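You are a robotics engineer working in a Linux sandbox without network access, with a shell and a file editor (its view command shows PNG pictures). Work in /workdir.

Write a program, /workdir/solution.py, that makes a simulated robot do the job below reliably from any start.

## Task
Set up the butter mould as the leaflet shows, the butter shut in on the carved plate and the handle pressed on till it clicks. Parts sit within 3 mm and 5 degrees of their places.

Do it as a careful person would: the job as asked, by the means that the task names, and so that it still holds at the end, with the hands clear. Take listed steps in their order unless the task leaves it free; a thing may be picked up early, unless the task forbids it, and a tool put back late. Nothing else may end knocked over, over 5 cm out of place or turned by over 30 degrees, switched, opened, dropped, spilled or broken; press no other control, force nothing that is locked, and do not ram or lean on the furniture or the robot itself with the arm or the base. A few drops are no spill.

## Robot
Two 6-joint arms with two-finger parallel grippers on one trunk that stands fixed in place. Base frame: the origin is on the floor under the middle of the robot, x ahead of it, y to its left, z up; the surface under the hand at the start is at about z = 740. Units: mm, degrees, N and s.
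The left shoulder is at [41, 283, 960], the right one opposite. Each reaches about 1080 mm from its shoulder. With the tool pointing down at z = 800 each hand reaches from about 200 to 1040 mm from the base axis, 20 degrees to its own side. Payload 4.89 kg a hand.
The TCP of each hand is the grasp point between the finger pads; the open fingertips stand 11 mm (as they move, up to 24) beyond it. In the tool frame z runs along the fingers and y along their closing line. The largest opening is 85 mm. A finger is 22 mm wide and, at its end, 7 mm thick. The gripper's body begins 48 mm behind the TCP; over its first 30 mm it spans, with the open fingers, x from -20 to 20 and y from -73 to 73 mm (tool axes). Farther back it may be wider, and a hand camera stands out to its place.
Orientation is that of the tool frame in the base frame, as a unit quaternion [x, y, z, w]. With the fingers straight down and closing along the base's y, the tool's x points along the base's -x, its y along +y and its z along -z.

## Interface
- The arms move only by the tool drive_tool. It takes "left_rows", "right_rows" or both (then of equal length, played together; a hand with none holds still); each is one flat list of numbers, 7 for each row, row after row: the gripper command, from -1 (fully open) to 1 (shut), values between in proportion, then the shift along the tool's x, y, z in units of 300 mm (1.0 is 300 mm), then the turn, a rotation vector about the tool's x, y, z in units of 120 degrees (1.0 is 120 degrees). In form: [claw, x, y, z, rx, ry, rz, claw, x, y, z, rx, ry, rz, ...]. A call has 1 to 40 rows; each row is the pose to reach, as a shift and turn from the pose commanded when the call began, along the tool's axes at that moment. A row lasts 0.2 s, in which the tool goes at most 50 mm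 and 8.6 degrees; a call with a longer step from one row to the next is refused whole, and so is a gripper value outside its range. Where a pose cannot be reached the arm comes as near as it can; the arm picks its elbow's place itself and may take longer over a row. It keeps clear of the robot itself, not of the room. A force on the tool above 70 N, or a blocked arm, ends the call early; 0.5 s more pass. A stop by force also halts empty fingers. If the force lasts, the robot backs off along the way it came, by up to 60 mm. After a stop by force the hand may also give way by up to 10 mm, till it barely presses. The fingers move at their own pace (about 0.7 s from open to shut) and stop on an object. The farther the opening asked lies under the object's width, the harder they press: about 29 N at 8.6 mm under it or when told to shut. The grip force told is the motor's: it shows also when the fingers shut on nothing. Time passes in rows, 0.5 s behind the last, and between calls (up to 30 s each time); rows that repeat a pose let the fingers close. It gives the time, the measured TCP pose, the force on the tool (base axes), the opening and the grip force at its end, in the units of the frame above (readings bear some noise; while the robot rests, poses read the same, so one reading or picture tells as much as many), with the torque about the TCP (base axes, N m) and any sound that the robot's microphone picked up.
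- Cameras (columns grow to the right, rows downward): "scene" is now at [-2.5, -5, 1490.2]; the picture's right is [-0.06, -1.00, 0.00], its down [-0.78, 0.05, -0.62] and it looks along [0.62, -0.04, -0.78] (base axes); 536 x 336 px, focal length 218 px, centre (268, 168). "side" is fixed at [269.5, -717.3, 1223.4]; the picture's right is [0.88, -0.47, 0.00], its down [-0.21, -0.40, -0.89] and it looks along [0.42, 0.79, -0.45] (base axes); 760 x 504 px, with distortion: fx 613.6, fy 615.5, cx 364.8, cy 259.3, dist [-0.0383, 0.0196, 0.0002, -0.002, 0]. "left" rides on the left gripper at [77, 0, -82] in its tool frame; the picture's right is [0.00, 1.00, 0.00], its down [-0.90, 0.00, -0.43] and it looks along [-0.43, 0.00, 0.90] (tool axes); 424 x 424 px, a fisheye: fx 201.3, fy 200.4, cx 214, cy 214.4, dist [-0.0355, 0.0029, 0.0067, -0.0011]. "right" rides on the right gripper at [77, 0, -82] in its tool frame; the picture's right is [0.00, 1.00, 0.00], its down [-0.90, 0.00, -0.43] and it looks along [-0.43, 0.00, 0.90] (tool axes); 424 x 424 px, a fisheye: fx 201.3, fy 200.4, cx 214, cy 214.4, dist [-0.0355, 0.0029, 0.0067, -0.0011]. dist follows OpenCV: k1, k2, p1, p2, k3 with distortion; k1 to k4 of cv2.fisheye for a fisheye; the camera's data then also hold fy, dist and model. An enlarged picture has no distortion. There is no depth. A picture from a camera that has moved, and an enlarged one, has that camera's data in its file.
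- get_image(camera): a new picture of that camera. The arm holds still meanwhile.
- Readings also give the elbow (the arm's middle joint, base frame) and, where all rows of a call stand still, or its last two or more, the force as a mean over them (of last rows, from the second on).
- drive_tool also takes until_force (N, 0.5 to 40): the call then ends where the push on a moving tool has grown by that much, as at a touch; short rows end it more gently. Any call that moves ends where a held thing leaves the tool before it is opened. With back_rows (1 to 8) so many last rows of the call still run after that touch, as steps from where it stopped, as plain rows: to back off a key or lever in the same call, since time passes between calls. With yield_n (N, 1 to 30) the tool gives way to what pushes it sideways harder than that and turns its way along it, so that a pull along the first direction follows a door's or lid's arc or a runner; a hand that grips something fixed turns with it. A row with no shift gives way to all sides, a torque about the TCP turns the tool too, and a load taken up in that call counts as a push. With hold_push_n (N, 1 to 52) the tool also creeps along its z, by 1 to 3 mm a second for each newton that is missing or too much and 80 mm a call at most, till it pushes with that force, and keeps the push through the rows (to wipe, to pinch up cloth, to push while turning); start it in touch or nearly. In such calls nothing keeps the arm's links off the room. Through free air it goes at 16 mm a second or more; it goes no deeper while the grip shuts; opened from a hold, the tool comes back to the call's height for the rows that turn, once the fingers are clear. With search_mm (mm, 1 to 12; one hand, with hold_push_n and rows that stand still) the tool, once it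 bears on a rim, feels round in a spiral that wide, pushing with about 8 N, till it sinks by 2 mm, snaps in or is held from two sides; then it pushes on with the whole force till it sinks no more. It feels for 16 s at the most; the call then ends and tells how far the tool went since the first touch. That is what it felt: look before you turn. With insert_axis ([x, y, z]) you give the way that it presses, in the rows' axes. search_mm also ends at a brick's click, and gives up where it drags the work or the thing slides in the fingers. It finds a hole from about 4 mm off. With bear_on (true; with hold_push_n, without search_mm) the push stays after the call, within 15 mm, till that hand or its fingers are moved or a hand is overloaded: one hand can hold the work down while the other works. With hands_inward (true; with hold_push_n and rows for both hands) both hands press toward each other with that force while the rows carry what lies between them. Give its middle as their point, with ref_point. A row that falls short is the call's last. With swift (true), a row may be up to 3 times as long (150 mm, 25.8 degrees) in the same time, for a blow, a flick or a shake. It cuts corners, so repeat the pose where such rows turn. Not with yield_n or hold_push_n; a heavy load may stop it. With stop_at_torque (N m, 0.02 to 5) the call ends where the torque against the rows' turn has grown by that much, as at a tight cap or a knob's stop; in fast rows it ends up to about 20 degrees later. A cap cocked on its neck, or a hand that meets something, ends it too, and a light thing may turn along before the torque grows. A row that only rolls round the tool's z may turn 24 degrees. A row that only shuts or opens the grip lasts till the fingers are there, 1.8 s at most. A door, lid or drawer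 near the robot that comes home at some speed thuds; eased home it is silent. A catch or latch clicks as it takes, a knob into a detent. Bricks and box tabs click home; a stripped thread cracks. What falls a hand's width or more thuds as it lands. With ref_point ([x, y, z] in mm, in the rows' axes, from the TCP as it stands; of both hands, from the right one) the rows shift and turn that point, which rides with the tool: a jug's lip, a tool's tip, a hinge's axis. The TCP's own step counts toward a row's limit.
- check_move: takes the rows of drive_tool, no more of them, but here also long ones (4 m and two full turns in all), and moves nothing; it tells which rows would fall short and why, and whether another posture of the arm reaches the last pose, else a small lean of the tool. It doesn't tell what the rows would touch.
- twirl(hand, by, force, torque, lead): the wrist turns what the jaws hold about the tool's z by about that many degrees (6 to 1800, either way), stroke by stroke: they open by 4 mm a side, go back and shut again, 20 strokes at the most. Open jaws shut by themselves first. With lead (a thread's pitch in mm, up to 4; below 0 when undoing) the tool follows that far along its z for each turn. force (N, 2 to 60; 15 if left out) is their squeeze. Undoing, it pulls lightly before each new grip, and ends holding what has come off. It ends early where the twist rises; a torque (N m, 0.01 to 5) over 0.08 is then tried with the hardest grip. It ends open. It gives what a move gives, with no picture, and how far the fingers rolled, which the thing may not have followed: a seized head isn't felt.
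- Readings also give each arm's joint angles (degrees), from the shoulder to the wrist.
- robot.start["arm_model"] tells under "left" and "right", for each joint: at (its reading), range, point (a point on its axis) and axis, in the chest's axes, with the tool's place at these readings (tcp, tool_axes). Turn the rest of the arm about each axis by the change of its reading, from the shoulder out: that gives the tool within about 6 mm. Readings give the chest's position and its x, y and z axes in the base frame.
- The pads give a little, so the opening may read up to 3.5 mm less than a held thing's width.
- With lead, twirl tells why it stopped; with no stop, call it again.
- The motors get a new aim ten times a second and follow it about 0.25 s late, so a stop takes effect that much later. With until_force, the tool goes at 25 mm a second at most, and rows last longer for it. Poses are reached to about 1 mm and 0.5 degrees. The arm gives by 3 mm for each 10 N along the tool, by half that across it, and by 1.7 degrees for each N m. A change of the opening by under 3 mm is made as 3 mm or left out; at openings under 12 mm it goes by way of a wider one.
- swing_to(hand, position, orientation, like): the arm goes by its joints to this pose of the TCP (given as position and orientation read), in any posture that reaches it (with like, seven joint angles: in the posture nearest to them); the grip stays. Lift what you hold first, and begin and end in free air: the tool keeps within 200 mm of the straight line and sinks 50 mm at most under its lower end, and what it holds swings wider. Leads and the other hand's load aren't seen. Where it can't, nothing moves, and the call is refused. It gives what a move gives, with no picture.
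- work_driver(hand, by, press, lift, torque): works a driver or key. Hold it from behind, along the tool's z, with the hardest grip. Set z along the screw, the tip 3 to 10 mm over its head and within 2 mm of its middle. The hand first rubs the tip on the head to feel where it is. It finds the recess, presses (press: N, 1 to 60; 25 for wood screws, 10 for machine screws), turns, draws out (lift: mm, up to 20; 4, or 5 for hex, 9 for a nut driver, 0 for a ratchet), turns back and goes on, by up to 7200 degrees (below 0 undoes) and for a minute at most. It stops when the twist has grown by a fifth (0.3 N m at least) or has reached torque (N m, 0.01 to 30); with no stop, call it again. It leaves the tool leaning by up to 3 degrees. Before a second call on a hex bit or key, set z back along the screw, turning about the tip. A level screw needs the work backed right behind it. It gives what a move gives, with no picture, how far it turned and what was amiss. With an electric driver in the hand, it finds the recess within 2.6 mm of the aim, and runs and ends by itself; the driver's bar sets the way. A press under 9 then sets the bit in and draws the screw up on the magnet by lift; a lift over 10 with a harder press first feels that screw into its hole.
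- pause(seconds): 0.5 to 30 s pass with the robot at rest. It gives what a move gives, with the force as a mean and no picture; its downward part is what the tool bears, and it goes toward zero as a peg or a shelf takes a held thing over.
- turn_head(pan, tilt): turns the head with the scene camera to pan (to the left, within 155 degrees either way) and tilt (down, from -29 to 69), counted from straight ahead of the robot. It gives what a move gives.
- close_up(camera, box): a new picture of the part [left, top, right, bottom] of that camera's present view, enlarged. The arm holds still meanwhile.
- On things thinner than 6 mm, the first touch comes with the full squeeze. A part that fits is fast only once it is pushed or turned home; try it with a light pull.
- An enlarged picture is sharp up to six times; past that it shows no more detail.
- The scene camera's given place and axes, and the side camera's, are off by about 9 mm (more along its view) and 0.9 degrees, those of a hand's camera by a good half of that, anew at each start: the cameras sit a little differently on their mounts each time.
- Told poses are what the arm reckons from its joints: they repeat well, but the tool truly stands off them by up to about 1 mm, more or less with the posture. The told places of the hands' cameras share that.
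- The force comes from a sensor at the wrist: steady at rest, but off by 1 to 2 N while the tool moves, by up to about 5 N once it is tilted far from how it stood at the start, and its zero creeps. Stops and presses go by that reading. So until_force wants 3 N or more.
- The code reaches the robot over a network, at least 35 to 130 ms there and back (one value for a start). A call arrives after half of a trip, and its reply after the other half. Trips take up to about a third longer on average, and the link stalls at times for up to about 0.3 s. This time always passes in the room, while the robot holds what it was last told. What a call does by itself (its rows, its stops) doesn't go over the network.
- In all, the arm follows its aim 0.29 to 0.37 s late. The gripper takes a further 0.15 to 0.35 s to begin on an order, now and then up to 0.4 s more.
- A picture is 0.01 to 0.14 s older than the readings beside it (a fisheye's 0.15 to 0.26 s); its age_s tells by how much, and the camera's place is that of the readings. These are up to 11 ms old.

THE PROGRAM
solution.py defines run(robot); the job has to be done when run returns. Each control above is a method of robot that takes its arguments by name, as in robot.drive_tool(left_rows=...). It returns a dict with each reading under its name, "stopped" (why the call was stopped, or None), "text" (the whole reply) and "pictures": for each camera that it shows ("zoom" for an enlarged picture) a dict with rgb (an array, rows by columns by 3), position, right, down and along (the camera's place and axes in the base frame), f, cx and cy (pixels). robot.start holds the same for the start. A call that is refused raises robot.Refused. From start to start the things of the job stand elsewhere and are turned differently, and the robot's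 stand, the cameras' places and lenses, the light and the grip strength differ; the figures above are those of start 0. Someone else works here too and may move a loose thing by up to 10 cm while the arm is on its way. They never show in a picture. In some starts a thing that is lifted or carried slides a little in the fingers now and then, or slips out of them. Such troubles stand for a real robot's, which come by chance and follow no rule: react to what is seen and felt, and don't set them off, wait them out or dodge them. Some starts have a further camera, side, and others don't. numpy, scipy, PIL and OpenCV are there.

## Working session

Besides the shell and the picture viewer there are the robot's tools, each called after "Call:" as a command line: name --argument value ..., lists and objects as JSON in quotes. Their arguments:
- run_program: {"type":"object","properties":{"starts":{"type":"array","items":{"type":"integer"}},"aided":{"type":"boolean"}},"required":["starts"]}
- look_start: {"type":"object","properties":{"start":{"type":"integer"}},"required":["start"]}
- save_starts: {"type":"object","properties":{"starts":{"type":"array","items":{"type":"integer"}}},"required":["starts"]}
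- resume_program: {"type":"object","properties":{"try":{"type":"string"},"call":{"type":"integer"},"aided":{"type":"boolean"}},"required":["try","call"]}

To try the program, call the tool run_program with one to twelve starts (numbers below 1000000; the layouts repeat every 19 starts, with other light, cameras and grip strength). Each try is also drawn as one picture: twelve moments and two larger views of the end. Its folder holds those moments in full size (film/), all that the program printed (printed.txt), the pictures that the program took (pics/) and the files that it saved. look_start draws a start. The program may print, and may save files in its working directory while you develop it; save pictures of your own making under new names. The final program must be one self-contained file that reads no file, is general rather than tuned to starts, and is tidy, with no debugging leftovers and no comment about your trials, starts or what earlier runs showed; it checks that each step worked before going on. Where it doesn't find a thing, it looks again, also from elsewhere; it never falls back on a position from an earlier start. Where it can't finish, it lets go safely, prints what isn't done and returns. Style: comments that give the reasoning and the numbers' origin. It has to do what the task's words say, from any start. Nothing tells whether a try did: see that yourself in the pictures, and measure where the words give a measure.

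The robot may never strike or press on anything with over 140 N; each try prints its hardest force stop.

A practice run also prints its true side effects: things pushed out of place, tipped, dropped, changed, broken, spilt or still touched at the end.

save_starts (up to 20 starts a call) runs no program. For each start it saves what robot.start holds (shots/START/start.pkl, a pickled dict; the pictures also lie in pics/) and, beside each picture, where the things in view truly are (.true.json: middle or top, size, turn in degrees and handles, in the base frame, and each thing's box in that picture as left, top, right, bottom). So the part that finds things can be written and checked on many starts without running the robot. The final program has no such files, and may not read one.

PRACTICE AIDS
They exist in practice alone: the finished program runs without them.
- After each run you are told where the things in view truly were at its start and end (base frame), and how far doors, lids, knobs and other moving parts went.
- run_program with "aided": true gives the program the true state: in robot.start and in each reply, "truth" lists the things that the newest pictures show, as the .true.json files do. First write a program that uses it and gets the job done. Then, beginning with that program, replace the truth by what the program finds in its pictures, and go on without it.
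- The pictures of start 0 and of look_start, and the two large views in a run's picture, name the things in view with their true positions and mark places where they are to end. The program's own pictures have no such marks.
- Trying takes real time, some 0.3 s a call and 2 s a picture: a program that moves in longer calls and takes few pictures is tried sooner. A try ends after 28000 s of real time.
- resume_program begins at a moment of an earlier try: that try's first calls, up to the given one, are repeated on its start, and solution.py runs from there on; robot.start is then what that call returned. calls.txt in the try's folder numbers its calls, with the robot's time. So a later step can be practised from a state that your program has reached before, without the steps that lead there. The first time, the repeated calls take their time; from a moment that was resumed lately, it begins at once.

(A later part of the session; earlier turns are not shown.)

```bash
cd /workdir && ls && wc -l src/* *.py && cat src/a_geometry.py
```

```text
__pycache__
build.py
cal_left_cam.pkl
cal_left_tool.pkl
cal_right_cam.pkl
cal_right_tool.pkl
dev.py
draw.py
exp1.py
exp2.py
exp3.py
harness.py
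load.py
pics
runs
shots
solution.py
src
start0
t1.py
t2.py
t3.py
t4.py
t5.py
t6.py
t7.py
v
vis0.py
  188 src/a_geometry.py
   29 src/b_things.py
  201 src/c_vision.py
  131 src/d_hand.py
    5 build.py
   50 dev.py
   16 draw.py
   97 exp1.py
   22 exp2.py
   16 exp3.py
   19 harness.py
    7 load.py
  648 solution.py
   33 t1.py
   43 t2.py
   27 t3.py
   13 t4.py
   13 t5.py
   14 t6.py
    5 t7.py
   32 vis0.py
 1609 total
import cv2
import numpy as np
from scipy.spatial.transform import Rotation

# ---------------------------------------------------------------- poses (4 x 4, mm)

X, Y, Z = np.eye(3)
DOWN = np.diag([-1.0, 1.0, -1.0])        # fingers down, closing along y, camera toward the robot
inv = np.linalg.inv


def turn(axis, degrees):
    return Rotation.from_rotvec(np.radians(degrees) * np.asarray(axis, float)).as_matrix()


def pose(p=(0, 0, 0), R=np.eye(3)):
    T = np.eye(4)
    T[:3, :3], T[:3, 3] = R, p
    return T


def twist(x):
    """The pose for a shift (mm) and a rotation vector (radians)."""
    return pose(x[:3], Rotation.from_rotvec(x[3:]).as_matrix())


def untwist(T):
    return np.r_[T[:3, 3], Rotation.from_matrix(T[:3, :3]).as_rotvec()]


def moved(T, shift):
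    return pose(shift) @ T


def apply(T, points):
    return np.asarray(points, float) @ T[:3, :3].T + T[:3, 3]


def unit(v):
    return v / (np.linalg.norm(v, axis=-1, keepdims=True) + 1e-12)


def dot(a, b):
    return (a * b).sum(-1)


def angle(a, b):
    return np.degrees(np.arccos(np.clip(unit(a) @ unit(b), -1, 1)))


def apart(A, B):
    """Distance (mm) and angle (degrees) between two poses."""
    x = untwist(inv(A) @ B)
    return np.linalg.norm(x[:3]), np.degrees(np.linalg.norm(x[3:]))


def swing(a, b):
    """The least rotation that takes direction a to direction b."""
    axis = np.cross(a, b)
    if np.linalg.norm(axis) < 1e-9:
        axis = np.cross(a, X if abs(a[0]) < 0.9 else Y)
    return turn(unit(axis), angle(a, b))


def tool_down(yaw=0.0, pitch=0.0):
    """Tool axes; a negative pitch leans the hand away from its camera, which then rides on top."""
    return turn(Z, yaw) @ DOWN @ turn(Y, -pitch)


def lean_and_yaw(R):
    """Splits tool axes into a lean from the vertical (rotation vector) and a yaw (degrees)."""
    lean = swing(-Z, R[:, 2])
    flat = lean.T @ R @ DOWN
    return Rotation.from_matrix(lean).as_rotvec(), np.degrees(np.arctan2(flat[1, 0], flat[0, 0]))


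def line(start, goal, step=45.0, degrees=8.0):
    """Tool poses along a straight line. The yaw never wraps, which keeps the wrist off its stops."""
    (lean0, yaw0), (lean1, yaw1) = lean_and_yaw(start[:3, :3]), lean_and_yaw(goal[:3, :3])
    shift = goal[:3, 3] - start[:3, 3]
    turning = np.degrees(np.linalg.norm(lean1 - lean0)) + abs(yaw1 - yaw0)
    count = int(np.ceil(max(np.linalg.norm(shift) / step, turning / degrees, 1)))
    return [pose(start[:3, 3] + t * shift, Rotation.from_rotvec(lean0 + t * (lean1 - lean0)).as_matrix()
                 @ tool_down(yaw0 + t * (yaw1 - yaw0))) for t in np.arange(1, count + 1) / count]


def grid(*axes):
    return np.stack(np.meshgrid(*axes, indexing="ij"), -1).reshape(-1, len(axes))


# ---------------------------------------------------------------- shapes

def block(low, high):
    """A convex solid as outward normals and offsets."""
    return np.vstack([np.eye(3), -np.eye(3)]), np.r_[high, np.negative(low)].astype(float)


class Shape:
    """A thing's edges, as samples to look for in pictures, and the convex solids that it fills."""

    def __init__(self):
        self.samples = np.zeros((0, 14))     # point, direction, both faces' normals, rounding, smooth
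        self.solids = []

    def edge(self, a, b, n1, n2, rounding=0.0, smooth=False, step=4.0):
        a, b = np.array(a, float), np.array(b, float)
        count = max(1, round(np.linalg.norm(b - a) / step))
        rows = [np.r_[a + (b - a) * (i + 1) / (count + 1), unit(b - a), n1, n2, rounding, smooth]
                for i in range(count)]
        self.samples = np.vstack([self.samples, rows])

    def prism(self, outline, width, rounding):
        """Edges of an anticlockwise outline in x and z, drawn out to this width along y."""
        corners = np.array([(x, 0, z) for x, z in outline], float)
        normals = unit(np.cross(Y, np.roll(corners, -1, 0) - corners))
        half = Y * width / 2
        for i, a in enumerate(corners):
            b = corners[(i + 1) % len(corners)]
            for side in (-1, 1):
                self.edge(a + side * half, b + side * half, normals[i], side * Y, rounding)
            if np.cross(normals[i - 1], normals[i])[1] < 0:       # hollow corners show poorly
                self.edge(a - half, a + half, normals[i - 1], normals[i], rounding)
        return self

    def box(self, length, width, foot, top, rounding):
        x = length / 2
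        self.solids.append(block((-x, -width / 2, foot), (x, width / 2, top)))
        return self.prism([(-x, foot), (x, foot), (x, top), (-x, top)], width, rounding)

    def lathe(self, profile, sides=40):
        """A turned body about z from its (radius, z) profile, listed from the foot up."""
        profile = np.array(profile, float)
        steps = np.diff(profile, axis=0)
        slopes = np.vstack([(0, -1), unit(np.c_[steps[:, 1], -steps[:, 0]]), (0, 1)])
        spokes = [turn(Z, a)[:, 0] for a in np.arange(2 * sides) * 180 / sides]

        def at(pair, k):
            return pair[0] * spokes[k % (2 * sides)] + pair[1] * Z

        for i, ring in enumerate(profile):
            for k in range(0, 2 * sides, 2):
                if slopes[i][0] * slopes[i + 1][1] > slopes[i][1] * slopes[i + 1][0]:
                    self.edge(at(ring, k - 1), at(ring, k + 1), at(slopes[i], k), at(slopes[i + 1], k))
                if i:
                    self.edge(at(profile[i - 1], k), at(ring, k), at(slopes[i], k - 1),
                              at(slopes[i], k + 1), smooth=True, step=2.5)
            if i and steps[i - 1][1] > 0:
                normals = np.array([at(slopes[i], k) for k in range(0, 2 * sides, 4)] + [Z, -Z])
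                self.solids.append((normals, np.r_[np.full(sides // 2, slopes[i] @ ring),
                                                   ring[1], -profile[i - 1][1]]))
        return self


def wall(length, height, slot_at, slots_up):
    """A 10 mm board with two slots, 11 mm wide and 28 mm deep, in its top or bottom edge."""
    x, z = length / 2, height / 2
    a, b, floor = slot_at + 5.5, slot_at - 5.5, z - 28
    outline = np.array([(-x, -z), (x, -z), (x, z), (a, z), (a, floor), (b, floor), (b, z),
                        (-b, z), (-b, floor), (-a, floor), (-a, z), (-x, z)])
    sign = 1 if slots_up else -1
    shape = Shape().prism(sign * outline, 10, 0.8)
    for x0, x1, z0, z1 in ((-x, x, -z, floor), (-x, -a, floor, z), (-b, b, floor, z), (a, x, floor, z)):
        z0, z1 = sorted((sign * z0, sign * z1))
        shape.solids.append(block((x0, -5, z0), (x1, 5, z1)))
    return shape


def depth_in(things, points):
    """How deep each point lies in any of these (solids, pose) things; outside it is negative."""
    depth = np.full(len(points), -1e3)
    for solids, T in things:
        local = apply(inv(T), points)
        for normals, offsets in solids:
            depth = np.maximum(depth, (offsets - local @ normals.T).min(1))
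    return depth


def hidden(things, points, eye, grow):
    """Which points these (solids, pose) things, grown by so many mm, hide from the eye."""
    result = np.zeros(len(points), bool)
    for solids, T in things:
        start = apply(inv(T), points)
        ray = apply(inv(T), eye) - start
        for normals, offsets in solids:
            rate = ray @ normals.T + 1e-9
            cross = (offsets + grow - start @ normals.T) / rate
            result |= np.where(rate < 0, cross, 0).max(1) < np.where(rate > 0, cross, 1).min(1)
    return result
```

```bash
cd /workdir && cat src/b_things.py src/c_vision.py
```

```text
# ---------------------------------------------------------------- the things, by their measured sizes

def tip_reach(gap):
    """How far the fingertips stand beyond the TCP; measured by touching a flat top."""
    return np.interp(gap, (0, 25, 38, 46, 60, 85), (24, 23.8, 22.5, 21.6, 18.8, 10.8))


def gripper_solids(gap):
    """The hand in its own frame, a little oversize: fingertips, linkages, body."""
    tip, half = tip_reach(gap), gap / 2
    solids = [block((-20, -73, -78), (20, 73, -48)), block((-40, -45, -250), (40, 45, -78))]
    for side in (-1, 1):
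        for x, inner, outer, z0, z1 in ((11, half, half + 8, tip - 14, tip),
                                        (11, half, half + 14, tip - 38, tip - 14),
                                        (19, half - 6, half + 33, -48, tip - 36)):
            y0, y1 = sorted((side * inner, side * outer))
            solids.append(block((-x, y0, z0), (x, y1, z1)))
    return solids


SLAB = Shape().box(125, 180, -26, 0, 0)      # its frame: middle of the top, grooves along y
PLATE = Shape().box(90, 46, -1, 9, 0.8).box(60, 24, -9, -1, 0.8)
SIDE = wall(150, 68, 51, True)
END = wall(104, 56, 29, False)
BUTTER = Shape().box(89, 45, -17, 17, 2.5)
PRESSER = Shape().box(90, 46, -19, 3, 1.5).lathe([(6, 3), (6, 17.5), (4.5, 19)], 20)
HANDLE = Shape().lathe([(13, -21), (13, -1), (19, 5), (19, 15), (11, 21)])


# ---------------------------------------------------------------- pictures and model fitting

def camera_axes(picture):
    axes = np.array([picture["right"], picture["down"], picture["along"]]).T
    return Rotation.from_matrix(axes).as_matrix()


def project(lens, camera, points):
    """Pixels of base-frame points, for a plain or a fisheye lens; far outside for those behind it."""
    q = apply(inv(camera), points)
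    if lens.get("model") == "fisheye":
        radius = np.hypot(q[..., 0], q[..., 1]) + 1e-9
        theta = np.arctan2(radius, q[..., 2])
        scale = theta * np.polyval(np.r_[lens["dist"][::-1], 1], theta ** 2) / radius
    else:
        scale = 1 / np.maximum(q[..., 2], 1e-3)
    return q[..., :2] * scale[..., None] * (lens["f"], lens.get("fy", lens["f"])) + (lens["cx"], lens["cy"])


def sample(image, pixels, how=cv2.INTER_LINEAR):
    return cv2.remap(image, pixels.astype(np.float32), None, how, borderMode=cv2.BORDER_REPLICATE)


def blur(image, sigma):
    return cv2.GaussianBlur(image, (0, 0), sigma)


def contrast_image(rgb):
    """Brightness and two colour ratios; shadows leave the ratios alone, so real edges count more."""
    r, g, b = cv2.split(blur(rgb.astype(np.float32), 0.8))
    light = (r + g + b) / 3
    gain = 150 / (light + 30)
    return cv2.merge([light, blur((r - g) * gain, 0.6) * 1.5, blur(((r + g) / 2 - b) * gain, 0.6)])


def edge_field(image, sigma, floor):
    """Edge direction as (cos, sin) of its doubled angle; the length saturates above this contrast."""
    smooth = blur(image, sigma)
    gx, gy = (cv2.Sobel(smooth, -1, dx, 1 - dx, scale=sigma / 8) for dx in (1, 0))
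    xx, yy, xy = dot(gx, gx), dot(gy, gy), dot(gx, gy)
    return cv2.merge([xx - yy, 2 * xy]) / (xx + yy + floor ** 2)[..., None]


class View:
    """A picture, the place of its camera, and the hand that was in it."""

    def __init__(self, picture, camera, hand=()):
        self.lens, self.camera, self.hand = picture, camera, list(hand)
        self.rgb = picture["rgb"]
        self.image = contrast_image(self.rgb)
        self.fields = {}

    @property
    def eye(self):
        return self.camera[:3, 3]

    def pixels(self, points):
        return project(self.lens, self.camera, points)

    def inside(self, pixels, margin=3):
        size = np.array(self.rgb.shape[1::-1])
        return ((pixels > margin) & (pixels < size - 1 - margin)).all(-1)

    def scale(self, point):
        """Pixels to the mm at this point."""
        return self.lens["f"] / max(20.0, (point - self.eye) @ self.camera[:3, 2])

    def field(self, sigma):
        sigma = float(np.clip(round(sigma), 1, 6))
        if sigma not in self.fields:
            self.fields[sigma] = edge_field(self.image, sigma, 2.5)
        return self.fields[sigma]

    def edges(self, shape, T, others=()):
        """The shape's edge samples that show: points, their normals in the picture, which are outline."""
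        s = shape.samples
        points = apply(T, s[:, :3])
        along, n1, n2 = (s[:, i:i + 3] @ T[:3, :3].T for i in (3, 6, 9))
        ray = unit(self.eye - points)
        f1, f2 = dot(n1, ray), dot(n2, ray)
        outline = (f1 > 0) != (f2 > 0)
        # A crease beside a face seen at a glancing angle merges with the outline next to it.
        keep = outline | ((np.minimum(f1, f2) > 0.2) & (s[:, 13] == 0))
        # A rounded edge shows where the ray grazes it, or as a crease half way round it.
        graze = unit(np.cross(along, ray))
        out = np.where(outline[:, None], graze * np.sign(dot(graze, n1 + n2))[:, None], unit(n1 + n2))
        points += s[:, 12:13] * (out - n1 - n2)
        keep &= self.inside(self.pixels(points))
        points, along, out, outline = points[keep], along[keep], out[keep], outline[keep]
        keep = ~(hidden([(shape.solids, T)], points + 1.3 * out, self.eye, 0)
                 | hidden(others, points, self.eye, -0.5) | hidden(self.hand, points, self.eye, 1.0))
        points = points[keep]
        tangent = unit(self.pixels(points + along[keep]) - self.pixels(points))
        return points, tangent[:, ::-1] * (-1, 1), outline[keep]

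    def find_edges(self, pixels, normals, reach):
        """Offset (pixels) and contrast of the best edge within reach across each expected one."""
        step = max(0.5, reach / 24)
        offsets = np.arange(-np.ceil(reach / step) - 2, np.ceil(reach / step) + 2.5) * step
        line = pixels[:, None] + offsets[:, None] * normals[:, None]
        tangent = normals[:, None, ::-1] * (-1, 1)
        profile = sum(sample(self.image, line + k * tangent) for k in (-3, -1.5, 0, 1.5, 3)) / 5
        slope = np.linalg.norm(profile[:, 2:] - profile[:, :-2], axis=2) / (2 * step)
        before, here, after = slope[:, :-2], slope[:, 1:-1], slope[:, 2:]
        offsets = offsets[2:-2]
        merit = np.sqrt(here) * np.exp(-(offsets / reach) ** 2) * ((here >= before) & (here > after))
        best = np.arange(len(pixels)), merit.argmax(1)
        a, b, c = before[best], here[best], after[best]
        vertex = np.clip(0.5 * (a - c) / np.minimum(a - 2 * b + c, -1e-6), -1, 1)
        return offsets[best[1]] + vertex * step, b * (merit[best] > 0)

    def misfit(self, shape, T, others, reach):
        """For each edge sample: point, gradient, offset (mm) to the edge seen, weight, outline or not.

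        The gradient tells how the offset shrinks as the point moves."""
        points, normals, outline = self.edges(shape, T, others)
        if not len(points):
            return points, points, *np.zeros((2, 0)), outline
        pixels, scale = self.pixels(points), self.scale(T[:3, 3])
        offset, contrast = self.find_edges(pixels, normals, max(2.0, reach * scale))
        gradient = np.stack([dot(self.pixels(points + 0.1 * axis) - pixels, normals)
                             for axis in np.eye(3)], 1) / (0.1 * scale)
        # Grain and wood figure give slopes of 1 to 2 levels a pixel, a true edge 3 and far more.
        weight = np.clip((contrast - 1) / 2, 0, 1)
        return points, gradient, offset / scale, weight, outline


def robust(offset, weight, outline, reach):
    """Least-squares weights: creases are less exact than outlines, and far offsets are other edges."""
    return weight * np.where(outline, 1, 0.3) / (1 + (offset / (0.3 * reach)) ** 2) ** 2


def slide(views, shape, T, others, directions, reach, step=2.0):
    """Tries all shifts along two directions; gives the best edge score and its pose."""
    span = np.arange(-reach, reach + 0.1, step)
    shifts = grid(span, span) @ np.array(directions)
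    total, count = np.zeros(len(shifts)), 0.0
    for view in views:
        points, normals, outline = view.edges(shape, T, others)
        if len(points):
            thin = slice(None, None, 1 + len(points) // 120)
            points, (nx, ny), weight = points[thin], normals[thin].T, np.where(outline[thin], 1, 0.4)
            pixels = view.pixels(points + shifts[:, None])
            found = sample(view.field(0.4 * step * view.scale(T[:3, 3])), pixels)
            total += (dot(found, np.c_[nx * nx - ny * ny, 2 * nx * ny]) * view.inside(pixels)) @ weight
            count += weight.sum()
    total = total / (count + 5) - 0.05 * np.linalg.norm(shifts, axis=1) / reach
    return total.max(), moved(T, shifts[total.argmax()])


def support(views, shape, T, others=(), within=0.7):
    """The share of the outline that lies on a picture edge, in the view where it is least."""
    shares = []
    for view in views:
        _, _, offset, weight, outline = view.misfit(shape, T, others, 2 * within)
        near = np.abs(offset) < max(within, 1 / view.scale(T[:3, 3]))
        shares.append((weight * near)[outline].sum() / max(outline.sum(), 12))
    return min(shares)


def fit(views, shape, T, others=(), freedom=(20, 20, 20, 20, 20, 20), reach=5.0):
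    """Draws the shape onto the pictures' edges (Gauss-Newton) and gives its pose.

    freedom: the expected errors of T along and about its own axes, in mm and degrees."""
    stiffness = np.diag(1 / np.r_[freedom[:3], np.radians(freedom[3:])] ** 2)
    start = T
    for reach in np.geomspace(reach, 1.0, 9):
        H, b = stiffness.copy(), -stiffness @ untwist(inv(start) @ T)
        for view in views:
            points, gradient, offset, weight, outline = view.misfit(shape, T, others, reach)
            gradient = gradient @ T[:3, :3]
            J = np.c_[gradient, np.cross(apply(inv(T), points), gradient)]
            weighted = J.T * robust(offset, weight, outline, reach) / (0.6 * reach) ** 2
            H, b = H + weighted @ J, b + weighted @ offset
        T = T @ twist(np.linalg.solve(H, b))
    return T


def fit_mount(views, slab):
    """Finds how a hand camera sits on its mount, and the level slab's pose, from views of the slab."""
    told = [view.camera for view in views]
    # Expected errors: 5 mm and 0.6 degrees for the mount; the slab may shift and yaw, but is level.
    stiffness = np.diag(1 / np.r_[5, 5, 5, [0.01] * 3, 30, 30, 30, 1e-5, 1e-5, 0.2] ** 2)
    x = np.zeros(12)
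    for reach in np.r_[np.geomspace(12, 1, 12), 1]:
        H, b = stiffness.copy(), -stiffness @ x
        T = slab @ twist(x[6:])
        for view, camera in zip(views, told):
            view.camera = camera @ twist(x[:6])
            points, gradient, offset, weight, outline = view.misfit(SLAB, T, (), reach)
            J = []
            for frame, sign in ((view.camera, -1), (T, 1)):
                local = sign * gradient @ frame[:3, :3]
                J += [local, np.cross(apply(inv(frame), points), local)]
            J = np.hstack(J)
            weighted = J.T * robust(offset, weight, outline, reach) / (0.6 * reach) ** 2
            H, b = H + weighted @ J, b + weighted @ offset
        x += np.linalg.solve(H, b)
    return twist(x[:6]), slab @ twist(x[6:])
```

```bash
cd /workdir && cat src/d_hand.py harness.py exp1.py load.py draw.py build.py
```

```text
# ---------------------------------------------------------------- one hand

class Trouble(Exception):
    """A step that did not work."""


class Arm:
    """The arm's kinematics, to tell beforehand whether a pose can be held with room to spare."""

    def __init__(self, start, name):
        model = start["arm_model"][name]
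        chest = pose(start["chest position"], np.array(start["chest axes"]).T)
        used = np.linalg.norm(model["axis"], axis=1) > 0.5
        self.axes = unit(np.array(model["axis"])[used] @ chest[:3, :3].T)
        self.points = apply(chest, model["point"])[used]
        self.tool = chest @ pose(model["tcp"], Rotation.from_matrix(np.array(model["tool_axes"]).T).as_matrix())
        self.at, self.limits = np.array(model["at"])[used], np.array(model["range"])[used]

    def forward(self, angles):
        """The tool's pose, and each joint's point and axis."""
        T, points, axes = np.eye(4), [], []
        turns = Rotation.from_rotvec(self.axes * np.radians(angles - self.at)[:, None]).as_matrix()
        for point, axis, R in zip(self.points, self.axes, turns):
            points.append(apply(T, point))
            axes.append(T[:3, :3] @ axis)
            T = T @ pose(point - R @ point, R)
        return T @ self.tool, np.array(points), np.array(axes)

    def solve(self, goal):
        """Joint angles for the goal in the posture of the start, or None."""
        angles = self.at
        for target in line(self.tool, goal, 150, 30) + [goal] * 6:
            T, points, axes = self.forward(angles)
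            error = np.r_[(target - T)[:3, 3] / 300, untwist(target @ inv(T))[3:]]
            J = np.c_[np.cross(axes, T[:3, 3] - points) / 300, axes].T
            angles = angles + np.degrees(np.linalg.solve(J.T @ J + 1e-3 * np.eye(6), J.T @ error))
        return angles if np.linalg.norm(error) < 0.005 else None

    def ease(self, goal):
        """Degrees left to the nearest joint stop or to a straight wrist; 0 if out of reach."""
        angles = self.solve(goal)
        if angles is None:
            return 0.0
        return min(*(angles - self.limits[:, 0]), *(self.limits[:, 1] - angles), angles[4] - 15, 165 - angles[4])


class Hand:
    """One arm with its gripper and camera."""

    def __init__(self, robot, name):
        self.robot, self.name = robot, name
        self.side = 1 if name == "left" else -1
        self.arm = Arm(robot.start, name)
        self.read(robot.start)
        self.aim, self.claw, self.at_rest = self.pose, -1.0, True
        self.lens = robot.start["pictures"][name]
        self.told_mount = inv(self.pose) @ pose(self.lens["position"], camera_axes(self.lens))
        self.mount = self.told_mount

    def read(self, reply):
        def get(key):
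            return np.array(reply[f"{self.name}_{key}"], float)
        self.reply = reply
        self.pose = pose(get("position"), Rotation.from_quat(get("orientation")).as_matrix())
        self.force, self.gap = get("force"), float(get("finger_gap"))

    def rows(self, poses):
        """The rows for these poses; they count from the pose last commanded."""
        steps = [untwist(inv(self.aim) @ T) for T in poses]
        return [float(v) for x in steps for v in (self.claw, *x[:3] / 300, *np.degrees(x[3:]) / 120)]

    def drive(self, poses, **options):
        """Runs through the poses; tells whether something stopped the hand on the way."""
        self.at_rest = False
        while poses:
            # A call takes 40 rows, and a rotation vector is only of use well under half a turn.
            count = next((i for i, T in enumerate(poses[:40]) if apart(self.aim, T)[1] > 150), 40)
            batch, poses = poses[:count], poses[count:]
            self.read(self.robot.drive_tool(**{f"{self.name}_rows": self.rows(batch)}, **options))
            if self.reply["stopped"] or "hold_push_n" in options:
                self.aim = self.pose
                return bool(self.reply["stopped"])
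            self.aim = batch[-1]
        return False

    def go(self, *goals, step=45.0, rest=False):
        """A move through free air; with rest, the arm stands still enough for a picture at its end."""
        poses, start = [], self.aim
        for goal in goals:
            poses += line(start, goal, step)
            start = goal
        if self.drive(poses + poses[-1:] * (3 if rest else 0)):
            raise Trouble(f"the {self.name} hand was stopped on its way: {self.reply['stopped']}")
        distance, degrees = apart(self.pose, self.aim)
        if distance > 12 or degrees > 5:
            self.aim = self.pose
            raise Trouble(f"the {self.name} hand could not get to its place")
        if rest:
            # The arm ignores up to 1 mm of its aim; more than that is an error left by a stop.
            self.aim = self.aim @ twist(untwist(inv(self.aim) @ self.pose) * (1 if distance > 1 else 0.5))
            self.at_rest = True

    def feel(self, goal, newtons, step=4.0):
        """Goes toward the goal till it meets this force; tells whether it did."""
        return self.drive(line(self.aim, goal, step), until_force=newtons)

    def grip(self, gap):
        self.claw = float(np.clip(1 - 2 * gap / 85, -1, 1))
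        self.drive([self.aim])

    def settle(self):
        """Lets the arm come to rest, as a picture is up to 0.26 s older than its readings."""
        if not self.at_rest:
            self.read(self.robot.pause(seconds=0.5))
            self.at_rest = True

    def view(self, points):
        """An enlarged picture that takes in these points."""
        self.settle()
        pixels = project(self.lens, self.pose @ self.mount, points)
        # Past 60 degrees off the axis an undistorted picture is stretched beyond use.
        size = np.array(self.lens["rgb"].shape[1::-1])
        low = np.clip(pixels.min(0), 0.1 * size, 0.8 * size)
        high = np.clip(pixels.max(0), low + 0.1 * size, 0.9 * size)
        picture = self.robot.close_up(camera=self.name, box=[int(v) for v in (*low, *high)])["pictures"]["zoom"]
        # The camera's axes are told ten times finer than the tool's.
        tool = pose(self.pose[:3, 3], camera_axes(picture) @ self.told_mount[:3, :3].T)
        self.pose = tool
        return View(picture, tool @ self.mount, [(gripper_solids(self.gap), tool)])
"""dev only: records every call"""
import pickle, time, traceback, numpy as np
class Rec:
    def __init__(s,robot):
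        s.r=robot; s.start=robot.start; s.Refused=robot.Refused; s.log=[]; s.marks=[]; s.truth={}
        s.note(robot.start)
    def note(s,r):
        for t in r.get('truth') or []: s.truth.setdefault(t['name'],[]).append(t)
    def __getattr__(s,name):
        f=getattr(s.r,name)
        def call(**kw):
            r=f(**kw); s.log.append((name,kw,r)); s.note(r)
            if name in('drive_tool','pause'):
                extra=[l for l in r['text'].split('\n') if not l.startswith(('left','right','clock','chest','head'))]
                if extra: print('   [%d] %s'%(len(s.log),' | '.join(extra)[:260]))
            return r
        return call
    def save(s):
        pickle.dump(dict(start=s.start,log=s.log,marks=s.marks),open('rec.pkl','wb'))
np.set_printoptions(precision=2,suppress=True,linewidth=200)
def cube(c,r): return np.array(c)+grid(*[(-a,a) for a in np.broadcast_to(r,3)])
def eul(T): return np.r_[T[:3,3],Rotation.from_matrix(T[:3,:3]).as_euler('xyz',degrees=True)]
def around(shape,T,m): 
    p=shape.samples[:,:3]; return apply(T,grid(*zip(p.min(0)-m,p.max(0)+m)))
def run(robot):
    import harness
    robot=harness.Rec(robot)
    try: job(robot)
    except Exception:
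        import traceback; print(traceback.format_exc())
    robot.save()
def job(robot):
    L,R=Hand(robot,'left'),Hand(robot,'right')
    truth=lambda n: robot.truth[n][-1]
    S0=pose(np.array(truth('grooved marble slab')['centre'])+(0,0,13)); slab={}
    def mark(tag,v,**k): robot.marks.append(dict(tag=tag,call=len(robot.log),camera=v.camera,hand=v.hand,**k))
    def park(h): h.go(pose((h.aim[0,3],h.aim[1,3],max(h.aim[2,3],960)),h.aim[:3,:3]),pose((480,S0[1,3]/2+h.side*380,1080),DOWN))
    for h in (L,R): park(h)
    for h in (L,R):
        V=[]
        for yaw,pitch,z in ((75*h.side,-25,190),(0,12,150),(-75*h.side,12,170)):
            Rt=tool_down(yaw,pitch); h.go(pose(S0[:3,3]+(-30,-40*np.sin(np.radians(yaw)),z)-Rt@h.mount[:3,3],Rt),rest=True); V.append(h.view(around(SLAB,S0,12))); mark('cal',V[-1])
        d,slab[h.name]=fit_mount(V,S0); h.mount=h.told_mount@d
        print(h.name,'mount',eul(d),'slab',eul(inv(S0)@slab[h.name]),support(V,SLAB,slab[h.name]))
        if h is L: park(h)
    R.go(pose(S0[:3,3]+(60,-40,290),DOWN))
    for dx in (-110,130):
        for dy in (-220,0,220):
            mark('survey',R.view(cube(S0[:3,3]+(dx,dy,-20),(170,165,0))))
    specs=[('carved plate',PLATE,R,46,9,8,(0,0,1),90,8,None),
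      ('long mould side',SIDE,L,10,34,28,(29,0,22),90,12,(20,200,8)),('long mould side',SIDE,L,10,34,28,(-29,0,22),90,12,(-40,200,8)),
      ('short mould end',END,L,10,28,24,(0,-51,28),0,56,(85,200,2)),('short mould end',END,L,10,28,24,(0,51,28),0,56,(145,200,2)),
      ('cold butter pat',BUTTER,R,45,17,9,(0,0,27),90,46,None),('mould presser',PRESSER,R,46,3,8,(0,0,63),90,12,None),('presser handle',HANDLE,R,38,21,20,(0,0,87),0,16,None)]
    placed=[(SLAB,np.eye(4))]; last=R
    for name,shape,h,width,top,bite,seat,seatyaw,entry,rack in specs:
        print('==',name,'call',len(robot.log),'t',h.reply['clock'])
        if h is not last: park(last)
        last=h; S=slab[h.name]
        racks=[([block((-70,110,-30),(170,290,-14))],S)]
        c=apply(S,rack) if rack else np.array(truth(name)['centre'])
        up=lambda T,z: pose((T[0,3],T[1,3],z),T[:3,:3])
        safe=S[2,3]+(135 if shape in (BUTTER,END,HANDLE) else 120)
        def high(T):
            U=up(T,max(safe,T[2,3]))
            while h.arm.ease(U)<8: U=moved(U,(-10,0,0))
            return U
        def over(T): h.go(high(h.aim),high(T),T,rest=True)
        h.claw=-1
        over(pose(c+(-30,0,115),tool_down(0,15))); v1=h.view(cube(c,(100,100,20))); mark('first '+name,v1)
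        Rs=[turn(Z,a) for a in ((88,90,92) if rack else (0,) if shape is HANDLE else range(0,180,8))]
        if shape is HANDLE: Rs+=[turn(X,180)]+[turn(Z,a)@turn(Y,76) for a in range(0,360,15)]
        elif not rack: Rs+=[turn(Z,a)@turn(X,t) for a in range(0,180,8) for t in(-22,22)]
        cand=sorted([slide([v1],shape,pose(c,r),racks,(X,Y),6 if rack else 30) for r in Rs],key=lambda a:-a[0])[:4]
        cand=[fit([v1],shape,T,racks,reach=3 if rack else 5) for s,T in cand]; T=max(cand,key=lambda T:support([v1],shape,T,racks))
        print(' first',eul(T),round(support([v1],shape,T,racks),2))
        if shape is HANDLE:
            if T[2,2]<0.8:
                for yaw,pitch in ((60,25),(-60,25),(0,0)):
                    over(pose(c+(0,0,75),tool_down(yaw,pitch))); mark('odd handle',h.view(cube(c,35)),T=T)
                break
            T=pose(T[:3,3])
        G=pose((0,0,top-bite+tip_reach(width)),DOWN)
        if abs(lean_and_yaw((T@G)[:3,:3])[1]-(5 if rack else 0))>90: T=T@pose(R=turn(Z,180))
        h.claw=1-2*(width+24)/85
        over(T@pose((0,0,bite+25))@G); v2=h.view(around(shape,T,10)); mark('second '+name,v2,T=T)
        T=fit([v1,v2],shape,T,racks,reach=3); print(' second',eul(T),support([v1],shape,T,racks),support([v2],shape,T,racks))
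        if shape is HANDLE: T=pose(T[:3,3])
        st=h.feel(T@G,8,step=5); [h.grip(g) for g in ((47,42.7,42.7) if shape is BUTTER else (0,))]; print(' grip',st,h.gap,h.force,h.reply[h.name+'_finger_force'])
        h.go(moved(h.aim,(0,0,30)),step=10,rest=True)
        def inhand(H):
            v=h.view(around(shape,h.pose@H,12)); T=h.pose@H
            s,T=slide([v],shape,T,(),(T[:3,0],T[:3,2]),8,1.0); T=fit([v],shape,T,(),(5,.7,5,1,6,1),3)
            mark('inhand '+name,v,T=T)
            print(' inhand',eul(G@inv(h.pose)@T),round(support([v],shape,T),2),h.gap,h.force); return inv(h.pose)@T
        H=inhand(inv(G))
        goal=S@pose(seat,turn(Z,seatyaw))
        if seatyaw and lean_and_yaw(h.aim[:3,:3])[1]<0 and rack: goal=goal@pose(R=turn(Z,180))
        over(moved(goal,(0,0,entry+10))@inv(H)); H=inhand(H)
        v=h.view(around(SLAB,S,10)); oth=[(s.solids,S@P) for s,P in placed[1:]]+[(shape.solids,h.pose@H)]
        S2=fit([v],SLAB,S,oth,(3,3,.5,.05,.05,1),3); mark('slab '+name,v,T=S2); print(' slab',eul(inv(S)@S2),support([v],SLAB,S2,oth))
        goal=S2@inv(S)@goal
        h.go(moved(goal,(0,0,entry+4))@inv(H),rest=True); print(' hover',eul(inv(h.aim)@h.pose))
        stop={BUTTER:22.5,PRESSER:0.5}.get(shape,-2)
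        st=h.feel(moved(goal,(0,0,stop))@inv(H),10 if entry in(8,12,56) and shape is not PRESSER else 4,step=3); h.settle()
        print(' down',st,eul(inv(goal)@h.pose@H),h.force,h.reply[h.name+'_torque'])
        if shape is HANDLE:
            print('call',len(robot.log))
            for n in (8,10,12,14,16,18,20,22):
                h.drive([h.aim]*6,hold_push_n=n); print(' push',n,eul(inv(goal)@h.pose@H),h.force)
                v=h.view(around(PRESSER,S@placed[-1][1],15)); mark('press',v)
                if 'snap' in h.reply['text']: break
        h.grip(width+14); h.go(moved(h.aim,(0,0,45)),step=15,rest=True)
        v=h.view(around(shape,goal,15)); oth=[(s.solids,S@P) for s,P in placed]
        T=fit([v],shape,goal,oth,(3,3,3,3,3,3),3); mark('done '+name,v,T=T); print(' done',eul(inv(goal)@T),support([v],shape,T,oth))
        placed.append((shape,pose(seat,turn(Z,seatyaw))))
    park(last)
import pickle,time,glob,sys
for f in sorted(glob.glob('/workdir/src/*.py')): exec(open(f).read())
from draw import *
np.set_printoptions(precision=2,suppress=True,linewidth=200)
def eul(T): return np.r_[T[:3,3],Rotation.from_matrix(T[:3,:3]).as_euler('xyz',degrees=True)]
def rec(n): return pickle.load(open(glob.glob(f'/workdir/runs/{n}*/rec.pkl')[0],'rb'))
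def mview(r,m): return View(r['log'][m['call']-1][2]['pictures']['zoom'],m['camera'],m['hand'])
import numpy as np, cv2
from PIL import Image
def overlay(view,items,text=''):
    im=np.ascontiguousarray(view.rgb).copy()
    for shape,T,others in items:
        P,n,o=view.edges(shape,T,others)
        for (u,v),oo in zip(view.pixels(P),o):
            cv2.circle(im,(int(round(u*16)),int(round(v*16))),14,(0,255,0) if oo else (0,160,255),-1,cv2.LINE_AA,4)
    cv2.putText(im,text,(3,14),0,.45,(255,255,255),3); cv2.putText(im,text,(3,14),0,.45,(0,0,0),1)
    return im
def sheet(ims,path='/workdir/v/a.png',cols=4,size=424):
    ims=[cv2.resize(i,None,fx=size/max(i.shape[:2]),fy=size/max(i.shape[:2]),interpolation=cv2.INTER_AREA) for i in ims]
    h=max(i.shape[0] for i in ims)
    W=Image.new('RGB',(size*min(cols,len(ims)),h*((len(ims)+cols-1)//cols)))
    for i,m in enumerate(ims): W.paste(Image.fromarray(m),((i%cols)*size,(i//cols)*h))
    W.save(path)
import sys,glob
extra=sys.argv[1:]
s=''.join(open(f).read() for f in sorted(glob.glob('/workdir/src/*.py')))
if extra: s+="\nimport sys; sys.path.insert(0,'/workdir')\n"+''.join(open(f).read() for f in extra)
open('/workdir/solution.py','w').write(s)
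```

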